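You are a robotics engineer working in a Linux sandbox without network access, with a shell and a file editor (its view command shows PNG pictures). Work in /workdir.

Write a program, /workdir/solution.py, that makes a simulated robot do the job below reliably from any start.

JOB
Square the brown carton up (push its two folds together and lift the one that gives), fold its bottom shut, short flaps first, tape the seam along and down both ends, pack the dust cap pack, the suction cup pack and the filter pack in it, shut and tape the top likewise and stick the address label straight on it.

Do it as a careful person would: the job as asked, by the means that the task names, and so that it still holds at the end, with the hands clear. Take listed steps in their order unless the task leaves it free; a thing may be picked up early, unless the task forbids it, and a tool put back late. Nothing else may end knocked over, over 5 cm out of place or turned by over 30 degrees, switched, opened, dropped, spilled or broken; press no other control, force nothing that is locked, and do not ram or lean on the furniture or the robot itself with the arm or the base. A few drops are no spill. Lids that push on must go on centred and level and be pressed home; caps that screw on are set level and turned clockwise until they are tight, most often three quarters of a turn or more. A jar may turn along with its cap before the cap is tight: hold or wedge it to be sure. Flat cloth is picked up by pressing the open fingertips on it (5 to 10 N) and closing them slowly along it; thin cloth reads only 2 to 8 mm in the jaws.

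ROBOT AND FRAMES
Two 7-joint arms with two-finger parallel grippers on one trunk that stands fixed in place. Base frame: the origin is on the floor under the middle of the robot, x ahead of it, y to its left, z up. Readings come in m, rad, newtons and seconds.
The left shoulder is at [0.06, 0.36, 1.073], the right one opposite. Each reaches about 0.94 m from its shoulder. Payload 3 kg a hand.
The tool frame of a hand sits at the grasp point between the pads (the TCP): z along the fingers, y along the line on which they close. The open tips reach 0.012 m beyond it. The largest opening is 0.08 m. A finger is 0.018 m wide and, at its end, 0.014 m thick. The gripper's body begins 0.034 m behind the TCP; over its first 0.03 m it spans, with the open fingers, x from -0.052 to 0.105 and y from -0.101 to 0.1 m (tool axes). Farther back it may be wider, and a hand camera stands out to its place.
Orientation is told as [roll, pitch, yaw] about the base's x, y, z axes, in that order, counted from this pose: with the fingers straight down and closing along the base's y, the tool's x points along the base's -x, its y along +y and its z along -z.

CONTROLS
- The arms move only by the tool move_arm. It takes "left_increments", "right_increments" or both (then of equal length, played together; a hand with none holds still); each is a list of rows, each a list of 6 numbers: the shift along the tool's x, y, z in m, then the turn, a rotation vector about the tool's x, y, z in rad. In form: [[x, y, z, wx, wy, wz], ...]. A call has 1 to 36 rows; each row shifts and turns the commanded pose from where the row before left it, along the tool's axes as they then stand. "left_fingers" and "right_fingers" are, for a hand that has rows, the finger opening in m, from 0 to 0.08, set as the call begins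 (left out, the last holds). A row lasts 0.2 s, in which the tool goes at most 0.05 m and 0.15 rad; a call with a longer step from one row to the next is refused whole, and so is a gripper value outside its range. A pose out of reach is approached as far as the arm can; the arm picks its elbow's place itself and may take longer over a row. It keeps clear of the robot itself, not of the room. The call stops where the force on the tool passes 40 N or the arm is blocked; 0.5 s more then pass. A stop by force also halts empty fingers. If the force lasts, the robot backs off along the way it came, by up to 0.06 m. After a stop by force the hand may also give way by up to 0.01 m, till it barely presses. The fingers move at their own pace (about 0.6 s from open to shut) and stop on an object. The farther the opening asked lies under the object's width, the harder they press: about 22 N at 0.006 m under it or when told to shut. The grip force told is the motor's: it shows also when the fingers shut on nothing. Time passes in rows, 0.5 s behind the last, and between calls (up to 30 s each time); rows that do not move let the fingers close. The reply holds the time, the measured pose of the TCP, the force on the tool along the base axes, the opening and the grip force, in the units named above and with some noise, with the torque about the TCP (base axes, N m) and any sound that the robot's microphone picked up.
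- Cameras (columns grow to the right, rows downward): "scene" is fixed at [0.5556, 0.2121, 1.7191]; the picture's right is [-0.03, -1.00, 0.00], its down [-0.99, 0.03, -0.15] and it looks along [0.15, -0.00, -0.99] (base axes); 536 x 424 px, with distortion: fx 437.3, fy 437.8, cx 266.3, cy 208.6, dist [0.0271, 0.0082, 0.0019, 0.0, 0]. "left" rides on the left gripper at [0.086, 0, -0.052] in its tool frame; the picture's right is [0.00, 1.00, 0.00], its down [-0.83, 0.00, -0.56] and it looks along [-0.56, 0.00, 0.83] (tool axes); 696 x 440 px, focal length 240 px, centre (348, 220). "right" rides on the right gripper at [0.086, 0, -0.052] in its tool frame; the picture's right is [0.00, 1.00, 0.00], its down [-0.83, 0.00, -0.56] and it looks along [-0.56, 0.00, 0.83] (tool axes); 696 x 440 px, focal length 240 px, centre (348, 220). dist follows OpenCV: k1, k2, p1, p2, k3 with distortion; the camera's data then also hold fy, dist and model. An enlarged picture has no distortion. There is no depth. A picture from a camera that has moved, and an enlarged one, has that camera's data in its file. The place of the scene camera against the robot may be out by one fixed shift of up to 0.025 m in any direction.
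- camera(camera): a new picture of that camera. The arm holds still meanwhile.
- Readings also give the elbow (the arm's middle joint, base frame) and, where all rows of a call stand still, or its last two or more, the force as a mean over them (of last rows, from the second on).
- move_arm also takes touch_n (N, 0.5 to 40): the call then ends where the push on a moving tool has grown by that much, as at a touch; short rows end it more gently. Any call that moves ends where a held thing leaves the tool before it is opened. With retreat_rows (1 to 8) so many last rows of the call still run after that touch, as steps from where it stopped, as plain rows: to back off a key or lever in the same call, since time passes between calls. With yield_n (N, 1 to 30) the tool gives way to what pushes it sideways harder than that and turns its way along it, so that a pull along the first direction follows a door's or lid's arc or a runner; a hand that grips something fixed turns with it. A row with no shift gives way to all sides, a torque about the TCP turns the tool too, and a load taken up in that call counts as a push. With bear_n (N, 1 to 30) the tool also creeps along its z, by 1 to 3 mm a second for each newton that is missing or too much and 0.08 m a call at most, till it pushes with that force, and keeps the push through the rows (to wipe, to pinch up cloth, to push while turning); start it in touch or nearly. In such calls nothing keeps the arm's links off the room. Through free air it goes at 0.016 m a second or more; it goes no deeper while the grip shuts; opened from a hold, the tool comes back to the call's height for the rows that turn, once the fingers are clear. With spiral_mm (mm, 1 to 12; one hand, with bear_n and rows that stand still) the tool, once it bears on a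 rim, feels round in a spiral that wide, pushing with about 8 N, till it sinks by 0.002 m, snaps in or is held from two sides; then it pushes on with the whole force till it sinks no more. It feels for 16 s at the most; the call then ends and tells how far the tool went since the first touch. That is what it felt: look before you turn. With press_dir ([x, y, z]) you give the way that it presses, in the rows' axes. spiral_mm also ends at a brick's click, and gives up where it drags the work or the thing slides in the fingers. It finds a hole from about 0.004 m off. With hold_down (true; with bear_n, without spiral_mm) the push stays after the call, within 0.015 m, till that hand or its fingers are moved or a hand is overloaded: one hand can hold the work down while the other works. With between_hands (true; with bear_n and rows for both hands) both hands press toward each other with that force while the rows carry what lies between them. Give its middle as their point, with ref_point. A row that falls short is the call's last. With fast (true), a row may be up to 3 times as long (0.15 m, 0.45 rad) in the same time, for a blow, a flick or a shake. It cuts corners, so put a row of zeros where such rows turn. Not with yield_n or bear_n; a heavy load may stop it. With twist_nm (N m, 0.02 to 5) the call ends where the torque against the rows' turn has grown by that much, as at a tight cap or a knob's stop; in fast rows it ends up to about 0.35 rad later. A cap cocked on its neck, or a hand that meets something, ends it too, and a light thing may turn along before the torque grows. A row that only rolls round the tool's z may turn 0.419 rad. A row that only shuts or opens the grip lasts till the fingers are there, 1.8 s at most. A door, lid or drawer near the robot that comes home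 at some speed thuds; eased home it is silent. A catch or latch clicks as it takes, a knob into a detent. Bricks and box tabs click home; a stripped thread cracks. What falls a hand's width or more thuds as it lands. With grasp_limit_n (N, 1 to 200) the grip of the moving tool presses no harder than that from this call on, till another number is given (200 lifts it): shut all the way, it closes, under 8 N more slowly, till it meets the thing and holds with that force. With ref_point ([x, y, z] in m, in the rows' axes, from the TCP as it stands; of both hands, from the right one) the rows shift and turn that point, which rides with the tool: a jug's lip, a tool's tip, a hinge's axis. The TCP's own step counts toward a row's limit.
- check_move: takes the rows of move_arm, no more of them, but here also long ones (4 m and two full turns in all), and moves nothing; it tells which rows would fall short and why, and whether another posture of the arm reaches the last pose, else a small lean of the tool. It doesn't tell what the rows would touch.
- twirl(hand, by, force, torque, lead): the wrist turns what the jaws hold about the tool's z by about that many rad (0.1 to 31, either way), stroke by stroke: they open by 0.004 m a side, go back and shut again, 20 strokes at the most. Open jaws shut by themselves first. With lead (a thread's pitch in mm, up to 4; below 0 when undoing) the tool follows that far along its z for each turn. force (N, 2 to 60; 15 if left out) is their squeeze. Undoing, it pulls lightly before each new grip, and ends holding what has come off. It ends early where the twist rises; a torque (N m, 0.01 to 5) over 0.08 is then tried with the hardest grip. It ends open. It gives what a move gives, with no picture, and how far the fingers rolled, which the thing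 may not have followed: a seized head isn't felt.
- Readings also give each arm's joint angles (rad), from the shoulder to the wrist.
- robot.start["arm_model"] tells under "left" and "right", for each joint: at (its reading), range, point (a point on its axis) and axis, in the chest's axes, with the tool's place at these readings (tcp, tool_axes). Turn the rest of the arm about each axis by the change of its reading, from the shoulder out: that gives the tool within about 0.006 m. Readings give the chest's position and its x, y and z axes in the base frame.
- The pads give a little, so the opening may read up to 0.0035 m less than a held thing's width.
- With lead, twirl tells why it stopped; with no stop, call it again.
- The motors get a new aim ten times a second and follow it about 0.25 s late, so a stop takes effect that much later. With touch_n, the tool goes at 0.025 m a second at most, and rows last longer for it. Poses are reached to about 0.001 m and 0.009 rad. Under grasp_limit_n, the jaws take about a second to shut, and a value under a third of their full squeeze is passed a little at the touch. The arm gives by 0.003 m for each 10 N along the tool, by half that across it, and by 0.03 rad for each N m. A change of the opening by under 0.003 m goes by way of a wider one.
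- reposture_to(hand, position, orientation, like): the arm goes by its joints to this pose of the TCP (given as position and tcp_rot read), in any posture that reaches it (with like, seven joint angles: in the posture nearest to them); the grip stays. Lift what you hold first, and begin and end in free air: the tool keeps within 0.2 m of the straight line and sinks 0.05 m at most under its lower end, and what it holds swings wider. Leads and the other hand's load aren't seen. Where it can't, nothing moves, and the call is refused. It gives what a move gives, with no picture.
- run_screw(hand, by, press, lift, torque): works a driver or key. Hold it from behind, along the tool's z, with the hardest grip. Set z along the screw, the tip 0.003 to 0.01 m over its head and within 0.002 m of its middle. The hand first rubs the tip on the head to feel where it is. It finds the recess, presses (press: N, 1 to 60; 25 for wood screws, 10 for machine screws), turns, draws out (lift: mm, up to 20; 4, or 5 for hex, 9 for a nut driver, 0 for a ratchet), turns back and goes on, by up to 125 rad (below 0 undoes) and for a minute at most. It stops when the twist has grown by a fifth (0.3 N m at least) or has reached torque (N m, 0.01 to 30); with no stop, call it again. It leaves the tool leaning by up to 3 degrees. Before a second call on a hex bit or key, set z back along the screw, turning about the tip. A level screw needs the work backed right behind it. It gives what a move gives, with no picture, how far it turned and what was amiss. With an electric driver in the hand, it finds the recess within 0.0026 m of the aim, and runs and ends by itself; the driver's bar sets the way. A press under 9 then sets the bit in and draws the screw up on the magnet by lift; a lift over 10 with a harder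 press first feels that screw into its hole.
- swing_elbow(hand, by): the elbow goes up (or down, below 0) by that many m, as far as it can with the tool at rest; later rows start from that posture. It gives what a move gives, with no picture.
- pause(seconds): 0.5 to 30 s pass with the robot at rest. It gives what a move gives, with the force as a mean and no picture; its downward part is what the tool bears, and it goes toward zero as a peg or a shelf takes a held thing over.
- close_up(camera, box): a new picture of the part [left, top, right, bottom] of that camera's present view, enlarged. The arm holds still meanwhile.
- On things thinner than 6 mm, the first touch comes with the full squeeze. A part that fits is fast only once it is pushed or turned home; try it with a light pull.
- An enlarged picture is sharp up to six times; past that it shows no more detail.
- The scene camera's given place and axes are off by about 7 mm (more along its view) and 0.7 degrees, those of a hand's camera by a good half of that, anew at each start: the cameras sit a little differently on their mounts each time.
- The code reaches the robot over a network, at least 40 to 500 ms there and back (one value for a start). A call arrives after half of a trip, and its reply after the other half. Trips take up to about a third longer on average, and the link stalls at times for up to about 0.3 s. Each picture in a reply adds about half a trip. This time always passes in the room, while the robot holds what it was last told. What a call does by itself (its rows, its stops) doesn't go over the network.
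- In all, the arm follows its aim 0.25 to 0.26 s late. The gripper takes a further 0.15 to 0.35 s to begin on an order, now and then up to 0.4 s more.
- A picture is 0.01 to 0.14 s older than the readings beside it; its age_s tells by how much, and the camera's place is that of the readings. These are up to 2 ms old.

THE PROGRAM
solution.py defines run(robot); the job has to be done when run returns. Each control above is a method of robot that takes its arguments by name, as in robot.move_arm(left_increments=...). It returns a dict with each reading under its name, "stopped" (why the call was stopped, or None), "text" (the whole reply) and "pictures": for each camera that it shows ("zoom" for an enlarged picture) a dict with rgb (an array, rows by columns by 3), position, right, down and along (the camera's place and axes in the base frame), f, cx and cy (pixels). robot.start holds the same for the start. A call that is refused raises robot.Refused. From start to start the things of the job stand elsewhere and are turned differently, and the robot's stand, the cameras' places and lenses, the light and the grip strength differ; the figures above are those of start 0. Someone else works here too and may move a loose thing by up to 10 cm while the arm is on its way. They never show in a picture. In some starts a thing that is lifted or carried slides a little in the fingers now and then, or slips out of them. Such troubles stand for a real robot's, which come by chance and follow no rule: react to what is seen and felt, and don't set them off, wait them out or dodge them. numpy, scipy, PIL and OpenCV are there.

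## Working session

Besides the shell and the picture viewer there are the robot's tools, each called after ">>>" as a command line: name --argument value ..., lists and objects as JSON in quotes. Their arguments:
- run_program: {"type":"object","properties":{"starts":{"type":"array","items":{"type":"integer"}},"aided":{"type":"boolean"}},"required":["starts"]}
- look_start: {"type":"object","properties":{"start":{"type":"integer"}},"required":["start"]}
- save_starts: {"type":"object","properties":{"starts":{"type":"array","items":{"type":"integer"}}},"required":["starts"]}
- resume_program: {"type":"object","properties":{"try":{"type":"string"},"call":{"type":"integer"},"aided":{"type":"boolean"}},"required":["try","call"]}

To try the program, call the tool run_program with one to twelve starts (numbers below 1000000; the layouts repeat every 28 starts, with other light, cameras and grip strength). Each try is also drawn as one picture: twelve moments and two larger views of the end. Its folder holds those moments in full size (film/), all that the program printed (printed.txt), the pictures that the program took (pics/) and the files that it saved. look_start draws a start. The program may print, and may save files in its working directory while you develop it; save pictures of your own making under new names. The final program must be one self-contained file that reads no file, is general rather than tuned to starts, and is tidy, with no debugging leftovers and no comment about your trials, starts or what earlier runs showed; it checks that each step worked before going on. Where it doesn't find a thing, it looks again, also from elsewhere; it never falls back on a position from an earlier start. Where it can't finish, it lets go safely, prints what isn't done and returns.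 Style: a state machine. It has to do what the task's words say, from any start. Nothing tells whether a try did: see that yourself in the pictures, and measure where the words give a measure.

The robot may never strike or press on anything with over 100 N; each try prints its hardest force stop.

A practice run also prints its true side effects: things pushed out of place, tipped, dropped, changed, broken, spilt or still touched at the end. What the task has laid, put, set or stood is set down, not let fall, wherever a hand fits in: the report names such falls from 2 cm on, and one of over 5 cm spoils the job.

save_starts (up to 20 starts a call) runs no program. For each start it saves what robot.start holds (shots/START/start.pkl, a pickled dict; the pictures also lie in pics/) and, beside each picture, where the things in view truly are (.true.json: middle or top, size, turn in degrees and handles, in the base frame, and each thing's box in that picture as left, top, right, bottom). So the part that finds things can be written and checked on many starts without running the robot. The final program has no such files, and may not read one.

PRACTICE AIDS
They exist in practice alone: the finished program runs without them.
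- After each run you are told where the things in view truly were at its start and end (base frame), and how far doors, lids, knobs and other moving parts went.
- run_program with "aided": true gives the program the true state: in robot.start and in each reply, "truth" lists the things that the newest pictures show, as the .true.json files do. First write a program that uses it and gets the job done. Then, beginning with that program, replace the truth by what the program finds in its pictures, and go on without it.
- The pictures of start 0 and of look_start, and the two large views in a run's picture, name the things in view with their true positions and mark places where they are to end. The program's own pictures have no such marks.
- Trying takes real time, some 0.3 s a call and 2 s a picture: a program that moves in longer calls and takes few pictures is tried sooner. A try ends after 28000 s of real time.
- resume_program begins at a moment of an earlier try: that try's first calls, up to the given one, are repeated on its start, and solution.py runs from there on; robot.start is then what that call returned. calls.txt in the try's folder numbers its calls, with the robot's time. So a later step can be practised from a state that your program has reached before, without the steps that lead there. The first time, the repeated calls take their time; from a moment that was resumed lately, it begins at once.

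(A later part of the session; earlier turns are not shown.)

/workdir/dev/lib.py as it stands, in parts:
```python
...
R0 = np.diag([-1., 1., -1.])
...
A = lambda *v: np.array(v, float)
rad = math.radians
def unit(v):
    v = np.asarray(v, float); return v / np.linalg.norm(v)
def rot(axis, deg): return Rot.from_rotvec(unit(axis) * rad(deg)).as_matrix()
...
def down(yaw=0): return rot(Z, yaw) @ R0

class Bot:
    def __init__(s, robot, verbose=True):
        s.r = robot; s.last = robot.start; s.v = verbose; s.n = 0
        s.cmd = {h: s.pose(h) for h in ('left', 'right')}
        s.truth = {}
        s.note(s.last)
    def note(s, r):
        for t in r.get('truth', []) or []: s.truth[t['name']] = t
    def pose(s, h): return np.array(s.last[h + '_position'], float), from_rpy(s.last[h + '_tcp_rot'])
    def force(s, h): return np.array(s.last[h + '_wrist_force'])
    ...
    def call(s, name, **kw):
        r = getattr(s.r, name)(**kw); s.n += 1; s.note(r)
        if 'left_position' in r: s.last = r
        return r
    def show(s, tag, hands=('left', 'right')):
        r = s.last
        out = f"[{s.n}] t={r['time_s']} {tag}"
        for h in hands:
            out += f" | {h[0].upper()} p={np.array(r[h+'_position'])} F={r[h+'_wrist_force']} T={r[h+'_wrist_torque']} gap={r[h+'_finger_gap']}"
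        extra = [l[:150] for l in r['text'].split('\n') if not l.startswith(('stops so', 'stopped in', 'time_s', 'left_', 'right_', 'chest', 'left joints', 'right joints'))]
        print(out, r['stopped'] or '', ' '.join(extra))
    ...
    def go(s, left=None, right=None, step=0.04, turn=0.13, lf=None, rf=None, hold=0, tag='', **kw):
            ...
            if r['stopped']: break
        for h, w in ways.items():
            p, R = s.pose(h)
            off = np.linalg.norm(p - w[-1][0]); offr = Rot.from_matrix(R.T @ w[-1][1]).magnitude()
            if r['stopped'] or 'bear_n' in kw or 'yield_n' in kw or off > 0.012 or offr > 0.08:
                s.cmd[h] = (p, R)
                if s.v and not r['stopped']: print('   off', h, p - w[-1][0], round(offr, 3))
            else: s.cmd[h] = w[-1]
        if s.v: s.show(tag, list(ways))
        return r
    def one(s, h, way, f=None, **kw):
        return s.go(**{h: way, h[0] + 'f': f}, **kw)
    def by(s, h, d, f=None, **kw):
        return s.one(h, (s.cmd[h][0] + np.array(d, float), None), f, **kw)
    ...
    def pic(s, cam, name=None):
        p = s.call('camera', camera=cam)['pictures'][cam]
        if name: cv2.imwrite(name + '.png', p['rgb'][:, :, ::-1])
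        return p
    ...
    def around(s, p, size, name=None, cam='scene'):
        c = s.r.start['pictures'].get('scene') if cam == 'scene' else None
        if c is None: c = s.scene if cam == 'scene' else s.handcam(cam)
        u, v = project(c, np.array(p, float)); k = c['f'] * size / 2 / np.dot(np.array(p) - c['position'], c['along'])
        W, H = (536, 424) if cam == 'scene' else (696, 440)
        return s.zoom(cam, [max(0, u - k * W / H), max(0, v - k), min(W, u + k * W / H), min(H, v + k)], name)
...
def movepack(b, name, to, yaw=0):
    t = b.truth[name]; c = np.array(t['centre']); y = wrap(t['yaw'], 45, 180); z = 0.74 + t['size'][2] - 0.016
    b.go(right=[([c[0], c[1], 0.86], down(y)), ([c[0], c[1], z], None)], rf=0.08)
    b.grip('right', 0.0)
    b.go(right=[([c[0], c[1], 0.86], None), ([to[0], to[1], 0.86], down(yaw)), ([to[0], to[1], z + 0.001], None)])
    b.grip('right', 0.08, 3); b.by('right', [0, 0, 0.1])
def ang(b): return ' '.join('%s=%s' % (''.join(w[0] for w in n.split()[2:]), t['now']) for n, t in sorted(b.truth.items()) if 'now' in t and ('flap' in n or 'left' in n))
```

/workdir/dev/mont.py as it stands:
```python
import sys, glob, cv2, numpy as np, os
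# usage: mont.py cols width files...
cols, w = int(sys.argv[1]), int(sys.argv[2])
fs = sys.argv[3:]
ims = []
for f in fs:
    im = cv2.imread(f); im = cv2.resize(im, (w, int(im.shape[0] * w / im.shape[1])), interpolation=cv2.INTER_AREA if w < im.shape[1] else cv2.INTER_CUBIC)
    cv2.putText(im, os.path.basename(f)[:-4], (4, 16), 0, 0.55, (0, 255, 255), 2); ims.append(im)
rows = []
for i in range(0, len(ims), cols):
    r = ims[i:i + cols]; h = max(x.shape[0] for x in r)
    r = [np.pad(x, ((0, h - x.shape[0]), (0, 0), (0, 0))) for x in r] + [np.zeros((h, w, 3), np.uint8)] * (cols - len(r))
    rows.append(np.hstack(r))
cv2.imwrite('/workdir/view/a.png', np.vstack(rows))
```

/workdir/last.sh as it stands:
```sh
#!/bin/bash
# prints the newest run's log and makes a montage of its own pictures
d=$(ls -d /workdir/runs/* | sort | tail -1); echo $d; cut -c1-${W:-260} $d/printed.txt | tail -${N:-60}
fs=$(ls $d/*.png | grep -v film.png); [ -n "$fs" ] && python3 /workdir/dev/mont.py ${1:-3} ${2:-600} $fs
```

>>> run_program --starts '[10]' --aided true

```text
start 10: the program ran to its end; ended at 74 s after 35 calls; force stops 5, the hardest at 48 N; side effects: none; picture: runs/009_start10/film.png
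truly, at the start (base frame, m): dust cap pack middle [0.645, 0.002, 0.76], turned -34.0 degrees; brown carton inside top [0.602, 0.356, 0.818], turned -89.0 degrees; suction cup pack middle [0.82, -0.082, 0.758], turned 80.0 degrees; filter pack middle [0.662, -0.128, 0.756], turned 153.0 degrees; address label middle [0.866, 0.04, 0.815], turned -85.0 degrees; brown carton left bottom flap middle [0.561, 0.391, 0.748], turned to 0.0 degrees (shut 90.0, open 0.0); brown carton left wall middle [0.644, 0.392, 0.748], turned to 2.0 degrees (shut 90.0, open 0.0); brown carton front bottom flap middle [0.558, 0.356, 0.742], turned to 0.0 degrees (shut 90.0, open 0.0); brown carton left top flap middle [0.726, 0.393, 0.748], turned to 0.0 degrees (shut 90.0, open 0.0); brown carton front top flap middle [0.73, 0.358, 0.742], turned to 0.0 degrees (shut 90.0, open 0.0); brown carton back bottom flap middle [0.56, 0.206, 0.751], turned to 0.0 degrees (shut 90.0, open 0.0); brown carton back wall middle [0.646, 0.207, 0.751], turned to 178.0 degrees (shut 90.0, open 0.0); brown carton right bottom flap middle [0.564, 0.171, 0.744], turned to -0.0 degrees (shut 90.0, open 0.0); brown carton right wall middle [0.647, 0.172, 0.744], turned to 2.0 degrees (shut 90.0, open 0.0); brown carton back top flap middle [0.732, 0.208, 0.751], turned to 0.0 degrees (shut 90.0, open 0.0); brown carton right top flap middle [0.729, 0.173, 0.744], turned to -0.0 degrees (shut 90.0, open 0.0)
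truly, at the end (base frame, m): brown carton middle [0.654, 0.333, 0.742], turned -90.0 degrees; dust cap pack middle [0.569, -0.169, 0.76], turned 90.0 degrees; brown carton inside top [0.612, 0.333, 0.818], turned -90.0 degrees; suction cup pack middle [0.82, -0.082, 0.758], turned 80.0 degrees; filter pack middle [0.662, -0.128, 0.756], turned 153.0 degrees; address label middle [0.866, 0.04, 0.815], turned -85.0 degrees; brown carton right wall middle [0.655, 0.153, 0.773], turned to 24.1 degrees (shut 90.0, open 0.0); brown carton right top flap middle [0.737, 0.154, 0.773], turned to 0.2 degrees (shut 90.0, open 0.0); brown carton right bottom flap middle [0.572, 0.153, 0.773], turned to 0.4 degrees (shut 90.0, open 0.0); brown carton back wall middle [0.654, 0.196, 0.807], turned to 155.9 degrees (shut 90.0, open 0.0); brown carton back top flap middle [0.741, 0.196, 0.807], turned to 0.0 degrees (shut 90.0, open 0.0); brown carton back bottom flap middle [0.568, 0.196, 0.807], turned to 0.0 degrees (shut 90.0, open 0.0); label feeder middle [0.892, 0.042, 0.777], turned -85.0 degrees; brown carton left wall middle [0.654, 0.375, 0.776], turned to 24.1 degrees (shut 90.0, open 0.0); brown carton left bottom flap middle [0.571, 0.375, 0.776], turned to 0.2 degrees (shut 90.0, open 0.0); brown carton left top flap middle [0.736, 0.375, 0.776], turned to 0.1 degrees (shut 90.0, open 0.0)
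truly, parts that move: brown carton left bottom flap turns from 90 (shut) to 0 (open) degrees: 0 at the start, 0 to 0.2 on the way, 0.2 at the end; brown carton left wall turns from 90 (shut) to 0 (open) degrees: 2 at the start, 2 to 85.6 on the way, 24.1 at the end; brown carton front bottom flap turns from 90 (shut) to 0 (open) degrees: 0 at the start, 0 to 0 on the way, -0 at the end; brown carton left top flap turns from 90 (shut) to 0 (open) degrees: 0 at the start, 0 to 0.1 on the way, 0.1 at the end; brown carton front top flap turns from 90 (shut) to 0 (open) degrees: 0 at the start, 0 to 0 on the way, -0 at the end; brown carton back bottom flap turns from 90 (shut) to 0 (open) degrees: 0 at the start, 0 to 0 on the way, 0 at the end; brown carton back wall turns from 90 (shut) to 0 (open) degrees: 178 at the start, 94.4 to 178 on the way, 155.9 at the end; brown carton right bottom flap turns from 90 (shut) to 0 (open) degrees: -0 at the start, -0 to 0.5 on the way, 0.4 at the end
0 [0.6432 0.4302 0.7623] [ 0.7 -0.1  0.2] [-1.4 -0.3 -0.1] 2.0 [0.602, 0.356, 0.818] None
1 [0.6429 0.4282 0.7631] [0.  0.1 0.5] [ 0.7 -0.4 -0.6] 2.0 [0.602, 0.355, 0.818] None
2 [0.6434 0.4268 0.7626] [-0.6  1.2  0.4] [-0.2 -2.1  0.2] 2.0 [0.602, 0.354, 0.818] None
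3 [0.6429 0.4256 0.7625] [-0.4  3.8  1. ] [ 0.7 -2.6  0.5] 2.0 [0.602, 0.353, 0.818] None
4 [0.6442 0.4246 0.7627] [-0.2  5.4 -0.4] [ 0.1 -4.8 -0.6] 2.0 [0.603, 0.352, 0.818] None
5 [0.6441 0.4239 0.7623] [-0.2  5.9  0.9] [ 0.3 -6.1 -0.2] 2.0 [0.603, 0.351, 0.818] None
2 [0.6437 0.4233 0.769 ] [ 0.1  7.2 -0.9] [ 0.5 -7.1  0.7] 2.0 [0.603, 0.349, 0.823] None
4 [0.641  0.4233 0.7767] [ 0.1  7.5 -0.9] [ 0.4 -8.  -0.1] 2.0 [0.601, 0.347, 0.828] None
6 [0.6427 0.4226 0.7842] [-0.3  9.9 -0.1] [ 0.3 -9.   0.9] 2.0 [0.602, 0.345, 0.833] None
10 [0.6428 0.4217 0.7999] [-0.3 10.3  0.7] [-0.7 -9.8 -0.3] 2.0 [0.603, 0.341, 0.843] None
15 [0.6432 0.4167 0.8209] [-0.4 10.4  1. ] [ -0.4 -11.8   0.3] 16.4 [0.603, 0.327, 0.843] None
25 [0.6447 0.405  0.8563] [-1.1 13.9  5.1] [  0.1 -12.4   0.4] 26.2 [0.604, 0.309, 0.856] None
40 [0.6462 0.3784 0.9057] [-3.4 16.9 11.2] [ -0.5 -12.8  -0.3] 41.0 [0.605, 0.278, 0.87] None
55 [0.6462 0.3433 0.9472] [-0.1  2.2  0.7] [ 0.5 -2.  -1.6] 55.1 [0.606, 0.246, 0.876] stopped in row 10 (left hand): the force on the tool passed its limit at 40 N (the readings are from after the stop); the commanded pose is now the measured one
70 [0.648  0.2972 0.9796] [-2.5 12.5 26.8] [ 0.5 -5.1 -0.7] 70.7 [0.607, 0.21, 0.874] None
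80 [0.6491 0.29   0.9836] [0.8 2.  4.1] [ 0.2 -1.6  0.3] 72.6 [0.608, 0.205, 0.873] stopped in row 3 (left hand): the force on the tool passed its limit at 44 N (the readings are from after the stop); the commanded pose is now the measured one
90 [0.6509 0.2506 0.9976] [-0.8  3.4  2.4] [ 0.7 -3.3  2.8] 79.7 [0.61, 0.178, 0.865] stopped in row 10 (left hand): the force on the tool passed its limit at 42 N (the readings are from after the stop); the commanded pose is now the measured one
100 [0.6519 0.226  1.0017] [-1.8  5.   4.8] [ 1.2 -5.1  2. ] 85.2 [0.611, 0.161, 0.859] stopped in row 8 (left hand): the force on the tool passed its limit at 48 N (the readings are from after the stop); the commanded pose is now the measured one
bbf=0.0 btf=0.0 fbf=-0.0 ftf=-0.0 lbf=0.2 ltf=0.1 lw=24.1 rbf=0.4 rtf=0.2
bbf=0.0 btf=0.0 fbf=-0.0 ftf=-0.0 lbf=0.2 ltf=0.1 lw=24.1 rbf=0.4 rtf=0.2
```

```bash
W=200 N=0 /workdir/last.sh 3 536
```

```text
/workdir/runs/009_start10
```

View /workdir/view/a.png

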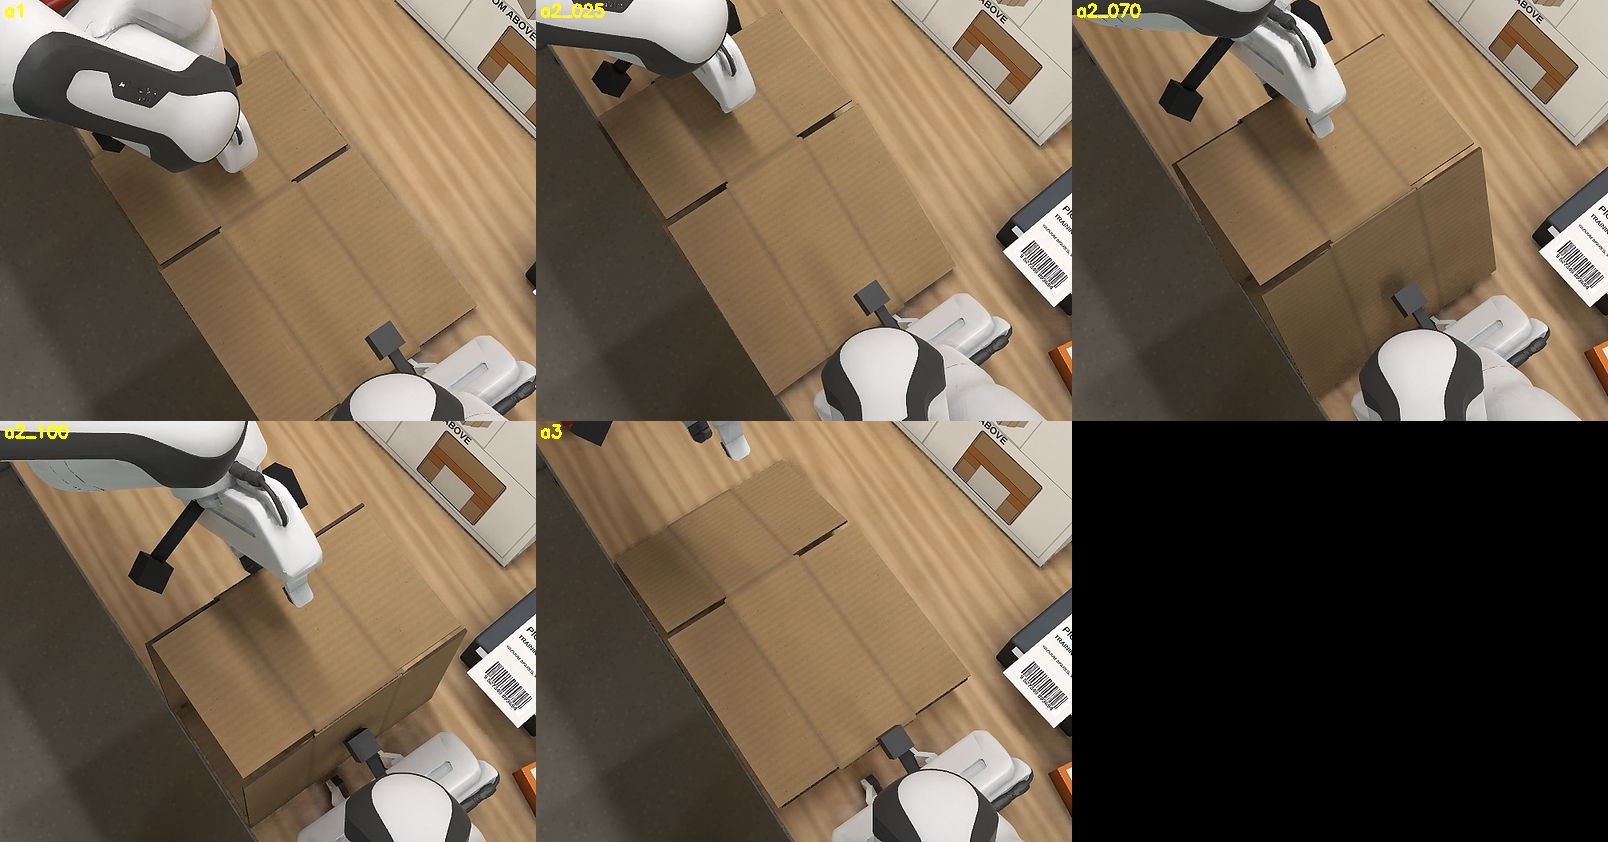

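```bash
cd /workdir && cat > solution.py <<'EOF'
import sys; sys.path.insert(0,'/workdir/dev')
from lib import *
def run(robot):
    b=Bot(robot,False)
    b.go(left=([0.5,0.5,1.0],down(0)))
    movepack(b,'dust cap pack',[0.57,-0.17],90)
    t=b.truth['brown carton inside']; yaw=t['yaw']; e=rot(Z,yaw)@X; n=np.cross(Z,e)
    c=np.array(t['top'])+0.042*n; c[2]=0.74
    Q=rot(Z,yaw+90)
    RR=Q@rot(X,42)@down(-90)
    def L(p,tilt):
        R=Q@rot(X,-tilt)@R0
        return p-R@A(0,0.04,0.0115),R
    fl=c-0.11*e; fr=c+0.26*e; hinge=c+0.11*e
    b.go(left=L(A(0.6,0.48,0.95),10),right=[([0.55,-0.1,0.95],down(-20)),([0.6,0.0,0.95],RR)],lf=0.08,rf=0.04)
    b.go(left=[L(fl-0.012*e+0.1*Z,10),L(fl-0.012*e+0.01*Z,10)],right=[(fr+0.03*e+0.1*Z,RR),(fr+0.03*e+0.025*Z,RR)])
    b.go(left=L(fl-0.012*e+0.003*Z,10),right=(fr+0.025*e+0.015*Z,RR),step=0.004)
    b.go(left=L(fl+0.009*e+0.003*Z,10),right=(fr+0.014*e+0.015*Z,RR),step=0.004)
    def rep(s): print(s,b.pose('left')[0],b.force('left'),b.force('right'),b.truth['brown carton left wall']['now'],b.truth['brown carton right wall']['centre'],(b.last['stopped'] or '')[:20])
    arc=lambda th,r: hinge+r*(-e*math.cos(rad(th))+Z*math.sin(rad(th)))+Z*0.003
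    rep(0)
    for th,r,tl in ((5,.211,14),(10,.211,20),(20,.212,35),(30,.214,52),(40,.214,65),(50,.2,65),(70,.2,60),(88,.2,55)):
        b.go(left=L(arc(th,r),tl),step=0.007,hold=8); rep(th)
    b.around(c+0.15*e+0.08*Z,0.45,'a1')
    b.by('left',-0.02*Z,step=0.002,touch_n=4); rep('touch')
    b.by('right',0.1*e+0.1*Z); b.by('right',0.1*e+0.1*Z); rep('away')
    p0,R=b.pose('left'); th0=b.truth['brown carton left wall']['now']
    def to(th):
        nonlocal th0
        p=b.cmd['left'][0]; way=[]
        for a in np.linspace(th0,th,int(abs(th-th0)/3)+2)[1:]: way.append((p+arc(a,.22)-arc(th0,.22),R))
        b.go(left=way,hold=6,bear_n=5,press_dir=[float(v) for v in R.T@-Z]); th0=th; rep('over %d'%th)
    for th in (100,115,130,145): to(th)
    b.around(c+0.25*e+0.08*Z,0.45,'a2')
    for th in (130,115,100,90): to(th)
    b.by('left',0.008*Z,step=0.002,hold=5); rep('off')
    for i in range(6):
        b.by('left',-0.02*e+0.002*Z,step=0.004,hold=8); rep('back')
    b.around(c+0.15*e+0.08*Z,0.45,'a3'); print(ang(b))
    b.call('pause',seconds=10); print(ang(b))
EOF
```

```text
(no output)
```

>>> run_program --starts '[10]' --aided true

```text
start 10: the program ran to its end; ended at 126 s after 41 calls; force stops 2, the hardest at 45 N; side effects: none; picture: runs/010_start10/film.png
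truly, at the start (base frame, m): dust cap pack middle [0.645, 0.002, 0.76], turned -34.0 degrees; brown carton inside top [0.602, 0.356, 0.818], turned -89.0 degrees; suction cup pack middle [0.82, -0.082, 0.758], turned 80.0 degrees; filter pack middle [0.662, -0.128, 0.756], turned 153.0 degrees; address label middle [0.866, 0.04, 0.815], turned -85.0 degrees; brown carton left bottom flap middle [0.561, 0.391, 0.748], turned to 0.0 degrees (shut 90.0, open 0.0); brown carton left wall middle [0.644, 0.392, 0.748], turned to 2.0 degrees (shut 90.0, open 0.0); brown carton front bottom flap middle [0.558, 0.356, 0.742], turned to 0.0 degrees (shut 90.0, open 0.0); brown carton left top flap middle [0.726, 0.393, 0.748], turned to 0.0 degrees (shut 90.0, open 0.0); brown carton front top flap middle [0.73, 0.358, 0.742], turned to 0.0 degrees (shut 90.0, open 0.0); brown carton back bottom flap middle [0.56, 0.206, 0.751], turned to 0.0 degrees (shut 90.0, open 0.0); brown carton back wall middle [0.646, 0.207, 0.751], turned to 178.0 degrees (shut 90.0, open 0.0); brown carton right bottom flap middle [0.564, 0.171, 0.744], turned to -0.0 degrees (shut 90.0, open 0.0); brown carton right wall middle [0.647, 0.172, 0.744], turned to 2.0 degrees (shut 90.0, open 0.0); brown carton back top flap middle [0.732, 0.208, 0.751], turned to 0.0 degrees (shut 90.0, open 0.0); brown carton right top flap middle [0.729, 0.173, 0.744], turned to -0.0 degrees (shut 90.0, open 0.0)
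truly, at the end (base frame, m): dust cap pack middle [0.569, -0.169, 0.76], turned 90.0 degrees; brown carton inside top [0.602, 0.356, 0.818], turned -89.0 degrees; suction cup pack middle [0.82, -0.082, 0.758], turned 80.0 degrees; filter pack middle [0.662, -0.128, 0.756], turned 153.0 degrees; address label middle [0.866, 0.04, 0.815], turned -85.0 degrees; brown carton back wall middle [0.646, 0.207, 0.751], turned to 178.0 degrees (shut 90.0, open 0.0); brown carton right wall middle [0.647, 0.172, 0.744], turned to 2.0 degrees (shut 90.0, open 0.0); brown carton back top flap middle [0.732, 0.208, 0.751], turned to 0.0 degrees (shut 90.0, open 0.0); brown carton right top flap middle [0.729, 0.173, 0.744], turned to -0.0 degrees (shut 90.0, open 0.0); brown carton back bottom flap middle [0.56, 0.206, 0.751], turned to 0.0 degrees (shut 90.0, open 0.0); brown carton right bottom flap middle [0.564, 0.171, 0.744], turned to -0.0 degrees (shut 90.0, open 0.0); label feeder middle [0.892, 0.042, 0.777], turned -85.0 degrees; brown carton front top flap middle [0.73, 0.358, 0.742], turned to 0.0 degrees (shut 90.0, open 0.0); brown carton front bottom flap middle [0.558, 0.356, 0.742], turned to 0.0 degrees (shut 90.0, open 0.0); brown carton left wall middle [0.644, 0.392, 0.748], turned to 2.0 degrees (shut 90.0, open 0.0); brown carton left top flap middle [0.726, 0.393, 0.748], turned to 0.0 degrees (shut 90.0, open 0.0)
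truly, parts that move: brown carton left bottom flap turns from 90 (shut) to 0 (open) degrees: 0 at the start, 0 to 0 on the way, 0 at the end; brown carton left wall turns from 90 (shut) to 0 (open) degrees: 2 at the start, 2 to 2 on the way, 2 at the end; brown carton front bottom flap turns from 90 (shut) to 0 (open) degrees: 0 at the start, 0 to 0 on the way, 0 at the end; brown carton left top flap turns from 90 (shut) to 0 (open) degrees: 0 at the start, 0 to 0 on the way, 0 at the end; brown carton front top flap turns from 90 (shut) to 0 (open) degrees: 0 at the start, 0 to 0 on the way, 0 at the end; brown carton back bottom flap turns from 90 (shut) to 0 (open) degrees: 0 at the start, 0 to 0 on the way, 0 at the end; brown carton back wall turns from 90 (shut) to 0 (open) degrees: 178 at the start, 178 to 178 on the way, 178 at the end; brown carton right bottom flap turns from 90 (shut) to 0 (open) degrees: -0 at the start, -0 to -0 on the way, -0 at the end
0 [0.6428 0.4364 0.7622] [ 0.3 -0.1 -0.2] [-0.2  0.   0.6] 2.0 [0.647, 0.172, 0.744] stopped in row 3 (ri
5 [0.6423 0.422  0.7809] [-0.6 -0.4  0.5] [0.7 0.7 0. ] 2.0 [0.647, 0.172, 0.744] 
10 [0.6433 0.4202 0.8036] [-0.1  0.7 -0.6] [-0.5  0.   0.1] 2.0 [0.647, 0.172, 0.744] 
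20 [0.6431 0.4194 0.8475] [-0.6 -0.4  0.5] [-0.4  0.1 -0.4] 2.0 [0.647, 0.172, 0.744] 
30 [0.6421 0.4158 0.8892] [ 0.3 -0.5 -0.1] [ 0.2 -0.1  0.2] 2.0 [0.647, 0.172, 0.744] 
40 [0.6436 0.4056 0.9206] [ 0.6  0.9 -0.8] [-0.1  0.2  0.8] 2.0 [0.647, 0.172, 0.744] 
50 [0.6434 0.3685 0.938 ] [ 0.3  0.  -0.1] [-0.1  0.5  0.1] 2.0 [0.647, 0.172, 0.744] 
70 [0.6433 0.3068 0.9709] [0.2 0.4 0.7] [0.3 0.8 0.3] 2.0 [0.647, 0.172, 0.744] 
88 [0.645  0.2413 0.9818] [ 0.7 -0.2  0.8] [0.4 0.1 0.9] 2.0 [0.647, 0.172, 0.744] 
touch [0.6463 0.2408 0.9628] [-0.4  0.1 -0.5] [0.2 0.4 1.1] 2.0 [0.647, 0.172, 0.744] 
away [0.6463 0.2404 0.9628] [0.1 0.  0.2] [ 0.2  0.  -0.2] 2.0 [0.647, 0.172, 0.744] 
over 100 [ 0.6501 -0.0175  1.0993] [-1.6  0.1  1.3] [-0.3 -0.3 -0.2] 2.0 [0.647, 0.172, 0.744] 
over 115 [ 0.6507 -0.072   1.0569] [-0.4 -0.9  0.4] [-0.6 -0.5  0.5] 2.0 [0.647, 0.172, 0.744] 
over 130 [ 0.6544 -0.1149  1.0379] [-1.7 13.4  6.2] [  1.9 -12.9  -6. ] 2.0 [0.647, 0.172, 0.744] 
over 145 [ 0.6593 -0.1345  1.0344] [0.5 0.6 0.6] [-0.5 -0.1 -0.6] 2.0 [0.647, 0.172, 0.744] stopped in row 6 (ri
over 130 [ 0.659  -0.0945  1.0521] [0.1 0.  0.1] [ 0.4 -0.4  0. ] 2.0 [0.647, 0.172, 0.744] 
over 115 [ 0.6581 -0.0464  1.0578] [-0.3  0.2 -0.2] [0.5 0.  0.2] 2.0 [0.647, 0.172, 0.744] 
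over 100 [0.6575 0.0086 1.0509] [0.4 0.3 0.4] [-0.7  0.4  0.6] 2.0 [0.647, 0.172, 0.744] 
over 90 [0.6566 0.0466 1.0343] [ 0.3 -0.6 -0.8] [ 0.4  0.4 -0.4] 2.0 [0.647, 0.172, 0.744] 
off [0.6566 0.0465 1.0427] [-0.4  0.3  0.6] [-0.3 -0.7  0. ] 2.0 [0.647, 0.172, 0.744] 
back [0.657  0.0663 1.0445] [-0.2 -0.4  0.2] [-0.4 -0.5 -0.1] 2.0 [0.647, 0.172, 0.744] 
back [0.6558 0.0851 1.0464] [ 0.1 -0.3  0.1] [ 0.5 -0.7  0. ] 2.0 [0.647, 0.172, 0.744] 
back [0.6549 0.1045 1.0487] [-0.2 -0.3 -0.1] [ 0.4 -0.1  0.1] 2.0 [0.647, 0.172, 0.744] 
back [0.6544 0.1259 1.0498] [-0.9  0.7 -0.3] [0.2 0.2 0.5] 2.0 [0.647, 0.172, 0.744] 
back [0.6552 0.1451 1.0524] [ 1.1 -0.3  0.8] [-0.8  0.1  1.1] 2.0 [0.647, 0.172, 0.744] 
back [0.6547 0.1663 1.0538] [0.1 0.2 0.2] [ 1.1 -0.3  0.1] 2.0 [0.647, 0.172, 0.744] 
bbf=0.0 btf=0.0 fbf=0.0 ftf=0.0 lbf=0.0 ltf=0.0 lw=2.0 rbf=-0.0 rtf=-0.0
bbf=0.0 btf=0.0 fbf=0.0 ftf=0.0 lbf=0.0 ltf=0.0 lw=2.0 rbf=-0.0 rtf=-0.0
```

```bash
cd /workdir && python3 - <<'EOF'
s=open('dev/lib.py').read()
s=s.replace("""        if s.v: s.show(tag, list(ways))
        return r""","""        if s.v: s.show(tag, list(ways))
        if s.strict and ((r['stopped'] and not ('touch_n' in kw and 'limit' not in r['stopped'])) or 'out of reach' in r['text']):
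            s.show('ABORT ' + tag); s.pic('scene', 'zz'); raise Abort()
        return r""")
s=s.replace("class Bot:\n","class Abort(Exception): pass\ndef dev(f):\n    def run(robot):\n        b = Bot(robot, False)\n        try: f(b)\n        except Abort: pass\n        print('calls', b.n)\n    return run\nclass Bot:\n    strict = True\n")
open('dev/lib.py','w').write(s)
EOF
cat > solution.py <<'EOF'
import sys; sys.path.insert(0,'/workdir/dev')
from lib import *
@dev
def run(b):
    b.go(left=([0.5,0.5,1.0],down(0)))
    movepack(b,'dust cap pack',[0.57,-0.17],90)
    t=b.truth['brown carton inside']; yaw=t['yaw']; e=rot(Z,yaw)@X; n=np.cross(Z,e)
    c=np.array(t['top'])+0.042*n; c[2]=0.74
    Q=rot(Z,yaw+90)
    RR=Q@rot(X,42)@down(-90)
    def L(p,tilt):
        R=Q@rot(X,-tilt)@R0
        return p-R@A(0,0.04,0.0115),R
    def rep(s): print(s,b.pose('left')[0],b.force('left'),b.force('right'),b.truth['brown carton left wall']['now'],b.truth['brown carton right wall']['centre'],(b.last['stopped'] or '')[:120])
    fl=c-0.11*e; fr=c+0.26*e; hinge=c+0.11*e
    b.go(left=L(A(0.6,0.48,0.95),10),right=[([0.55,-0.1,0.95],down(-20)),([0.6,0.0,0.95],RR)],lf=0.08,rf=0.04)
    b.go(left=[L(fl-0.012*e+0.1*Z,10),L(fl-0.012*e+0.012*Z,10)],right=[(fr+0.025*e+0.1*Z,RR),(fr+0.025*e+0.025*Z,RR)])
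    for h in ('left','right'):
        b.by(h,-0.014*Z,step=0.001,touch_n=2); rep(h); print(b.pose(h)[0]); b.by(h,0.001*Z)
    b.go(left=(b.cmd['left'][0]+0.021*e,None),right=(b.cmd['right'][0]-0.011*e,None),step=0.003)
    arc=lambda th,r: hinge+r*(-e*math.cos(rad(th))+Z*math.sin(rad(th)))+Z*0.003
    rep(0)
    for th,r,tl in ((5,.211,14),(10,.211,20),(20,.212,35),(30,.214,52),(40,.214,65),(50,.2,65),(70,.2,60),(88,.2,55)):
        b.go(left=L(arc(th,r),tl),step=0.007,hold=8); rep(th)
    b.around(c+0.15*e+0.08*Z,0.45,'a1')
    if b.truth['brown carton left wall']['now']<70: return
    b.by('left',-0.03*Z,step=0.002,touch_n=4); rep('touch')
    b.by('right',0.1*e+0.1*Z); b.by('right',0.2*e+0.1*Z); rep('away')
    p0,R=b.pose('left'); th0=b.truth['brown carton left wall']['now']
    if th0<70: return
    def to(th):
        nonlocal th0
        p=b.cmd['left'][0]; way=[]
        for a in np.linspace(th0,th,int(abs(th-th0)/3)+2)[1:]: way.append((p+arc(a,.22)-arc(th0,.22),R))
        b.go(left=way,hold=6,bear_n=5,press_dir=[float(v) for v in R.T@-Z]); th0=th; rep('over %d'%th)
    for th in (100,115,130,145): to(th)
    b.around(c+0.25*e+0.08*Z,0.45,'a2')
    for th in (130,115,100,90): to(th)
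    b.by('left',0.008*Z,step=0.002,hold=5); rep('off')
    for i in range(6):
        b.by('left',-0.02*e+0.002*Z,step=0.004,hold=8); rep('back')
    b.around(c+0.15*e+0.08*Z,0.45,'a3'); print(ang(b))
    b.call('pause',seconds=10); print(ang(b))
EOF
```

```text
(no output)
```

>>> run_program --starts '[10]' --aided true

```text
start 10: the program ran to its end; ended at 55 s after 21 calls; force stops 1, the hardest at 42 N; side effects: spares carton is still touched; spares carton back is still touched; picture: runs/011_start10/film.png
truly, at the start (base frame, m): dust cap pack middle [0.645, 0.002, 0.76], turned -34.0 degrees; brown carton inside top [0.602, 0.356, 0.818], turned -89.0 degrees; suction cup pack middle [0.82, -0.082, 0.758], turned 80.0 degrees; filter pack middle [0.662, -0.128, 0.756], turned 153.0 degrees; address label middle [0.866, 0.04, 0.815], turned -85.0 degrees; brown carton left bottom flap middle [0.561, 0.391, 0.748], turned to 0.0 degrees (shut 90.0, open 0.0); brown carton left wall middle [0.644, 0.392, 0.748], turned to 2.0 degrees (shut 90.0, open 0.0); brown carton front bottom flap middle [0.558, 0.356, 0.742], turned to 0.0 degrees (shut 90.0, open 0.0); brown carton left top flap middle [0.726, 0.393, 0.748], turned to 0.0 degrees (shut 90.0, open 0.0); brown carton front top flap middle [0.73, 0.358, 0.742], turned to 0.0 degrees (shut 90.0, open 0.0); brown carton back bottom flap middle [0.56, 0.206, 0.751], turned to 0.0 degrees (shut 90.0, open 0.0); brown carton back wall middle [0.646, 0.207, 0.751], turned to 178.0 degrees (shut 90.0, open 0.0); brown carton right bottom flap middle [0.564, 0.171, 0.744], turned to -0.0 degrees (shut 90.0, open 0.0); brown carton right wall middle [0.647, 0.172, 0.744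], turned to 2.0 degrees (shut 90.0, open 0.0); brown carton back top flap middle [0.732, 0.208, 0.751], turned to 0.0 degrees (shut 90.0, open 0.0); brown carton right top flap middle [0.729, 0.173, 0.744], turned to -0.0 degrees (shut 90.0, open 0.0)
truly, at the end (base frame, m): brown carton middle [0.647, 0.304, 0.829], turned -89.0 degrees; dust cap pack middle [0.569, -0.169, 0.76], turned 90.0 degrees; brown carton inside top [0.606, 0.242, 0.876], turned -89.0 degrees; suction cup pack middle [0.82, -0.082, 0.758], turned 80.0 degrees; filter pack middle [0.662, -0.128, 0.756], turned 153.0 degrees; address label middle [0.866, 0.04, 0.815], turned -85.0 degrees; brown carton left wall middle [0.648, 0.294, 0.92], turned to 52.3 degrees (shut 90.0, open 0.0); brown carton back wall middle [0.65, 0.151, 0.832], turned to 127.7 degrees (shut 90.0, open 0.0); brown carton left bottom flap middle [0.565, 0.293, 0.92], turned to 0.0 degrees (shut 90.0, open 0.0); brown carton left top flap middle [0.73, 0.296, 0.92], turned to 0.0 degrees (shut 90.0, open 0.0); brown carton right bottom flap middle [0.567, 0.159, 0.742], turned to 0.1 degrees (shut 90.0, open 0.0); brown carton back top flap middle [0.736, 0.152, 0.832], turned to 0.0 degrees (shut 90.0, open 0.0); brown carton back bottom flap middle [0.564, 0.149, 0.832], turned to 0.0 degrees (shut 90.0, open 0.0); brown carton front bottom flap middle [0.561, 0.302, 0.829], turned to 0.0 degrees (shut 90.0, open 0.0); brown carton front top flap middle [0.734, 0.305, 0.829], turned to 0.0 degrees (shut 90.0, open 0.0); label feeder middle [0.892, 0.042, 0.777], turned -85.0 degrees
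truly, parts that move: brown carton left bottom flap turns from 90 (shut) to 0 (open) degrees: 0 at the start, 0 to 0 on the way, 0 at the end; brown carton left wall turns from 90 (shut) to 0 (open) degrees: 2 at the start, 2 to 52.5 on the way, 52.3 at the end; brown carton front bottom flap turns from 90 (shut) to 0 (open) degrees: 0 at the start, 0 to 0 on the way, 0 at the end; brown carton left top flap turns from 90 (shut) to 0 (open) degrees: 0 at the start, 0 to 0 on the way, 0 at the end; brown carton front top flap turns from 90 (shut) to 0 (open) degrees: 0 at the start, 0 to 0 on the way, 0 at the end; brown carton back bottom flap turns from 90 (shut) to 0 (open) degrees: 0 at the start, 0 to 0 on the way, 0 at the end; brown carton back wall turns from 90 (shut) to 0 (open) degrees: 178 at the start, 127.5 to 178 on the way, 127.7 at the end; brown carton right bottom flap turns from 90 (shut) to 0 (open) degrees: -0 at the start, -0 to 0.1 on the way, 0.1 at the end
left [0.6426 0.4417 0.7615] [-1.   0.2 -0.7] [-0.2  0.4 -0.3] 2.0 [0.647, 0.172, 0.744] stopped in row 10 (left hand): the force on the tool changed by as much as was asked; the commanded pose now lies on the
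[0.6426 0.4417 0.7615]
right [0.6428 0.4415 0.7626] [0.3 0.5 0.3] [-0.7  0.6 -0.2] 2.0 [0.647, 0.172, 0.744] stopped in row 10 (right hand): the force on the tool changed by as much as was asked; the commanded pose now lies on th
[0.6494 0.0721 0.7551]
0 [0.6426 0.4233 0.763 ] [0.5 7.5 0.2] [ 0.7 -6.8  0.6] 2.0 [0.648, 0.166, 0.744] 
5 [0.6435 0.4216 0.7827] [0.1 3.5 0.5] [-1.2 -3.1  0.8] 2.0 [0.648, 0.163, 0.744] 
10 [0.6432 0.4214 0.8056] [0.7 4.1 0.6] [ 0.6 -5.   0.8] 2.0 [0.648, 0.163, 0.748] 
20 [0.6432 0.4228 0.8493] [0.2 5.  0.3] [ 0.1 -6.   1.8] 2.0 [0.648, 0.161, 0.755] 
30 [0.6429 0.4219 0.8918] [-0.3 11.6  2.9] [-0.9 -8.7  1.9] 2.1 [0.648, 0.158, 0.762] 
40 [0.6426 0.4055 0.9225] [-0.7  3.9  1. ] [-0.4 -5.6  1.3] 37.6 [0.648, 0.163, 0.742] 
50 [0.6435 0.3807 0.9449] [-2.4 18.5 16. ] [-1.3 -9.6  3.9] 46.5 [0.648, 0.161, 0.742] 
[20] t=54.7 ABORT  | L p=[0.6461 0.3597 0.9603] F=[0.7, 3.0, 1.3] T=[0.17, 0.0, 0.03] gap=0.0799 | R p=[0.6516 0.0746 0.7594] F=[-1.1, -5.0, 2.5] T=[0.05, -0.05, 0.07] gap=0.0399 stopped in row 6 (left hand): the force on the tool passed its limit at 42 N (the readings are from after the stop); the commanded pose is now the measured one 
calls 21
```

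```bash
cd /workdir && python3 - <<'EOF'
s=open('solution.py').read()
i=s.index("    b.go(left=(b.cmd['left'][0]+0.021*e")
s=s[:i]+'''    b.go(left=(b.cmd['left'][0]+0.026*e,None),right=(b.cmd['right'][0]-0.011*e,None),step=0.003)
    arc=lambda th: 0.22*(-e*math.cos(rad(th))+Z*math.sin(rad(th)))
    rep(0)
    th0=0; tilt=lambda th: 10+min(th,60)*0.2
    def to(th,F=8,hold=4):
        nonlocal th0
        p,R=b.cmd['left']; p=p+R@A(0,0.04,0.0115)
        way=[L(p+arc(a)-arc(th0),tilt(a)) for a in np.linspace(th0,th,int(abs(th-th0)/2)+2)[1:]]
        d=-unit(arc(min(90,(th+th0)/2)))
        b.go(left=way,hold=hold,bear_n=F,press_dir=[float(v) for v in R.T@d]); th0=th; rep('to %d'%th)
    for th in (4,10,20): to(th,13)
    for th in (35,50,65,80): to(th)
    b.around(c+0.15*e+0.08*Z,0.45,'a1')
    if b.truth['brown carton left wall']['now']<70: return
    b.by('right',0.1*e+0.1*Z); b.by('right',0.2*e+0.1*Z); rep('away')
    for th in (90,105,120,135,150): to(th)
    b.around(c+0.25*e+0.08*Z,0.45,'a2')
    for th in (135,120,105,90): to(th)
    b.by('left',0.02*Z,step=0.002,hold=5); rep('off')
    b.around(c+0.15*e+0.08*Z,0.45,'a3'); print(ang(b))
    b.call('pause',seconds=10); print(ang(b))
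'''
open('solution.py','w').write(s)
EOF
```

```text
(no output)
```

>>> run_program --starts '[10]' --aided true

```text
start 10: the program ran to its end; ended at 99 s after 36 calls; force stops 0; side effects: none; picture: runs/012_start10/film.png
truly, at the start (base frame, m): dust cap pack middle [0.645, 0.002, 0.76], turned -34.0 degrees; brown carton inside top [0.602, 0.356, 0.818], turned -89.0 degrees; suction cup pack middle [0.82, -0.082, 0.758], turned 80.0 degrees; filter pack middle [0.662, -0.128, 0.756], turned 153.0 degrees; address label middle [0.866, 0.04, 0.815], turned -85.0 degrees; brown carton left bottom flap middle [0.561, 0.391, 0.748], turned to 0.0 degrees (shut 90.0, open 0.0); brown carton left wall middle [0.644, 0.392, 0.748], turned to 2.0 degrees (shut 90.0, open 0.0); brown carton front bottom flap middle [0.558, 0.356, 0.742], turned to 0.0 degrees (shut 90.0, open 0.0); brown carton left top flap middle [0.726, 0.393, 0.748], turned to 0.0 degrees (shut 90.0, open 0.0); brown carton front top flap middle [0.73, 0.358, 0.742], turned to 0.0 degrees (shut 90.0, open 0.0); brown carton back bottom flap middle [0.56, 0.206, 0.751], turned to 0.0 degrees (shut 90.0, open 0.0); brown carton back wall middle [0.646, 0.207, 0.751], turned to 178.0 degrees (shut 90.0, open 0.0); brown carton right bottom flap middle [0.564, 0.171, 0.744], turned to -0.0 degrees (shut 90.0, open 0.0); brown carton right wall middle [0.647, 0.172, 0.744], turned to 2.0 degrees (shut 90.0, open 0.0); brown carton back top flap middle [0.732, 0.208, 0.751], turned to 0.0 degrees (shut 90.0, open 0.0); brown carton right top flap middle [0.729, 0.173, 0.744], turned to -0.0 degrees (shut 90.0, open 0.0)
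truly, at the end (base frame, m): brown carton middle [0.651, -0.011, 0.906], turned 92.0 degrees; dust cap pack middle [0.568, -0.177, 0.76], turned 89.0 degrees; brown carton inside top [0.609, -0.031, 0.832], turned 92.0 degrees; suction cup pack middle [0.82, -0.082, 0.758], turned 80.0 degrees; filter pack middle [0.664, -0.14, 0.756], turned 157.0 degrees; address label middle [0.866, 0.04, 0.815], turned -85.0 degrees; brown carton left wall middle [0.655, -0.153, 0.865], turned to 102.4 degrees (shut 90.0, open 0.0); brown carton left bottom flap middle [0.572, -0.156, 0.865], turned to 0.0 degrees (shut 90.0, open 0.0); brown carton left top flap middle [0.737, -0.151, 0.865], turned to 0.0 degrees (shut 90.0, open 0.0); brown carton right wall middle [0.649, 0.063, 0.81], turned to 102.4 degrees (shut 90.0, open 0.0); brown carton right top flap middle [0.731, 0.065, 0.81], turned to 0.1 degrees (shut 90.0, open 0.0); brown carton right bottom flap middle [0.566, 0.061, 0.81], turned to 0.2 degrees (shut 90.0, open 0.0); brown carton front bottom flap middle [0.565, -0.013, 0.906], turned to 0.0 degrees (shut 90.0, open 0.0); brown carton front top flap middle [0.737, -0.009, 0.906], turned to 0.0 degrees (shut 90.0, open 0.0); brown carton back wall middle [0.653, -0.079, 0.769], turned to 77.6 degrees (shut 90.0, open 0.0); brown carton back bottom flap middle [0.566, -0.081, 0.769], turned to 0.4 degrees (shut 90.0, open 0.0)
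truly, parts that move: brown carton left bottom flap turns from 90 (shut) to 0 (open) degrees: 0 at the start, 0 to 0 on the way, 0 at the end; brown carton left wall turns from 90 (shut) to 0 (open) degrees: 2 at the start, 2 to 135 on the way, 102.4 at the end; brown carton front bottom flap turns from 90 (shut) to 0 (open) degrees: 0 at the start, 0 to 0 on the way, 0 at the end; brown carton left top flap turns from 90 (shut) to 0 (open) degrees: 0 at the start, 0 to 0 on the way, 0 at the end; brown carton front top flap turns from 90 (shut) to 0 (open) degrees: 0 at the start, 0 to 0 on the way, 0 at the end; brown carton back bottom flap turns from 90 (shut) to 0 (open) degrees: 0 at the start, 0 to 0.4 on the way, 0.4 at the end; brown carton back wall turns from 90 (shut) to 0 (open) degrees: 178 at the start, 45 to 178 on the way, 77.6 at the end; brown carton right bottom flap turns from 90 (shut) to 0 (open) degrees: -0 at the start, -0 to 0.2 on the way, 0.2 at the end
left [0.6425 0.4417 0.7614] [-0.2  0.   0.2] [-0.2  0.4 -0.3] 2.0 [0.647, 0.172, 0.744] stopped in row 10 (left hand): the force on the tool changed by as much as was asked; the commanded pose now lies on the
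[0.6425 0.4417 0.7614]
right [0.643  0.4413 0.7628] [ 0.7 -0.3  0. ] [-0.7 -0.5  0.3] 2.0 [0.647, 0.172, 0.744] stopped in row 10 (right hand): the force on the tool changed by as much as was asked; the commanded pose now lies on th
[0.6497 0.0718 0.7551]
0 [0.644  0.4213 0.7631] [-1.   9.3  1.1] [-0.5 -8.6  0.6] 2.0 [0.648, 0.164, 0.744] 
to 4 [0.6437 0.4154 0.7788] [ 0.8 11.  -0.5] [ -0.5 -10.3   2.6] 2.0 [0.649, 0.159, 0.743] 
to 10 [0.6445 0.4128 0.8034] [-0.1 13.4  1.2] [ -0.1 -11.3   3. ] 2.0 [0.649, 0.158, 0.748] 
to 20 [0.6444 0.4065 0.8431] [ 1.1 12.4  1.6] [ -1.7 -13.8   4.2] 2.0 [0.65, 0.156, 0.756] 
to 35 [0.6447 0.39   0.9013] [0.2 8.9 2.9] [  1.  -11.    2.4] 13.5 [0.65, 0.157, 0.759] 
to 50 [0.6457 0.344  0.9398] [0.4 5.6 4. ] [ 0.3 -5.8  3.4] 50.9 [0.649, 0.165, 0.742] 
to 65 [0.6465 0.2947 0.9716] [-1.2  3.4  7.9] [-0.3 -8.3  4.6] 66.7 [0.649, 0.166, 0.742] 
to 80 [0.6482 0.2426 0.9891] [1.5 8.9 5.6] [ -0.8 -11.2   5.2] 83.0 [0.65, 0.174, 0.742] 
away [0.6478 0.2398 0.9896] [1.2 1.9 7. ] [ 0.3 -0.4 -0.2] 83.9 [0.649, 0.174, 0.742] 
to 90 [0.6484 0.1998 0.9905] [ 1.9 -0.8  7.5] [-0.2  0.4  0. ] 94.4 [0.649, 0.174, 0.742] 
to 105 [0.649  0.1418 0.9775] [ 0.  -2.1  5.1] [1.  0.3 0. ] 110.4 [0.649, 0.174, 0.742] 
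to 120 [0.6501 0.0898 0.9375] [-0.6 -0.2  0.4] [0.3 0.8 0.5] 124.6 [0.649, 0.174, 0.75] 
to 135 [0.6516 0.0445 0.8832] [-1.2  2.1  6.6] [ 0.7 -0.3  0.1] 135.0 [0.65, 0.142, 0.784] 
to 150 [0.6538 0.0115 0.8826] [2.  4.1 8.9] [ 0.1 -0.4  0.4] 135.0 [0.653, 0.108, 0.782] 
to 135 [0.6516 0.0455 0.8897] [0.2 1.6 2.2] [-0.6 -0.7 -0.4] 127.1 [0.649, 0.096, 0.79] 
to 120 [0.6506 0.0911 0.8887] [-0.6  1.1  1.2] [-0.2  0.9  0.5] 112.7 [0.649, 0.077, 0.8] 
to 105 [0.6496 0.1442 0.8733] [-0.5  1.5  3.6] [ 0.2  0.9 -0.2] 102.5 [0.649, 0.063, 0.809] 
to 90 [0.6477 0.2008 0.8415] [ 0.2  0.6 -0.6] [0.2 1.6 0.3] 102.4 [0.649, 0.063, 0.81] 
off [0.6476 0.202  0.8609] [-0.2  0.5 -0.3] [-0.7 -0.6 -0.1] 102.4 [0.649, 0.063, 0.81] 
bbf=0.4 btf=-0.0 fbf=0.0 ftf=0.0 lbf=0.0 ltf=0.0 lw=102.4 rbf=0.2 rtf=0.1
bbf=0.4 btf=-0.0 fbf=0.0 ftf=0.0 lbf=0.0 ltf=0.0 lw=102.4 rbf=0.2 rtf=0.1
calls 36
```

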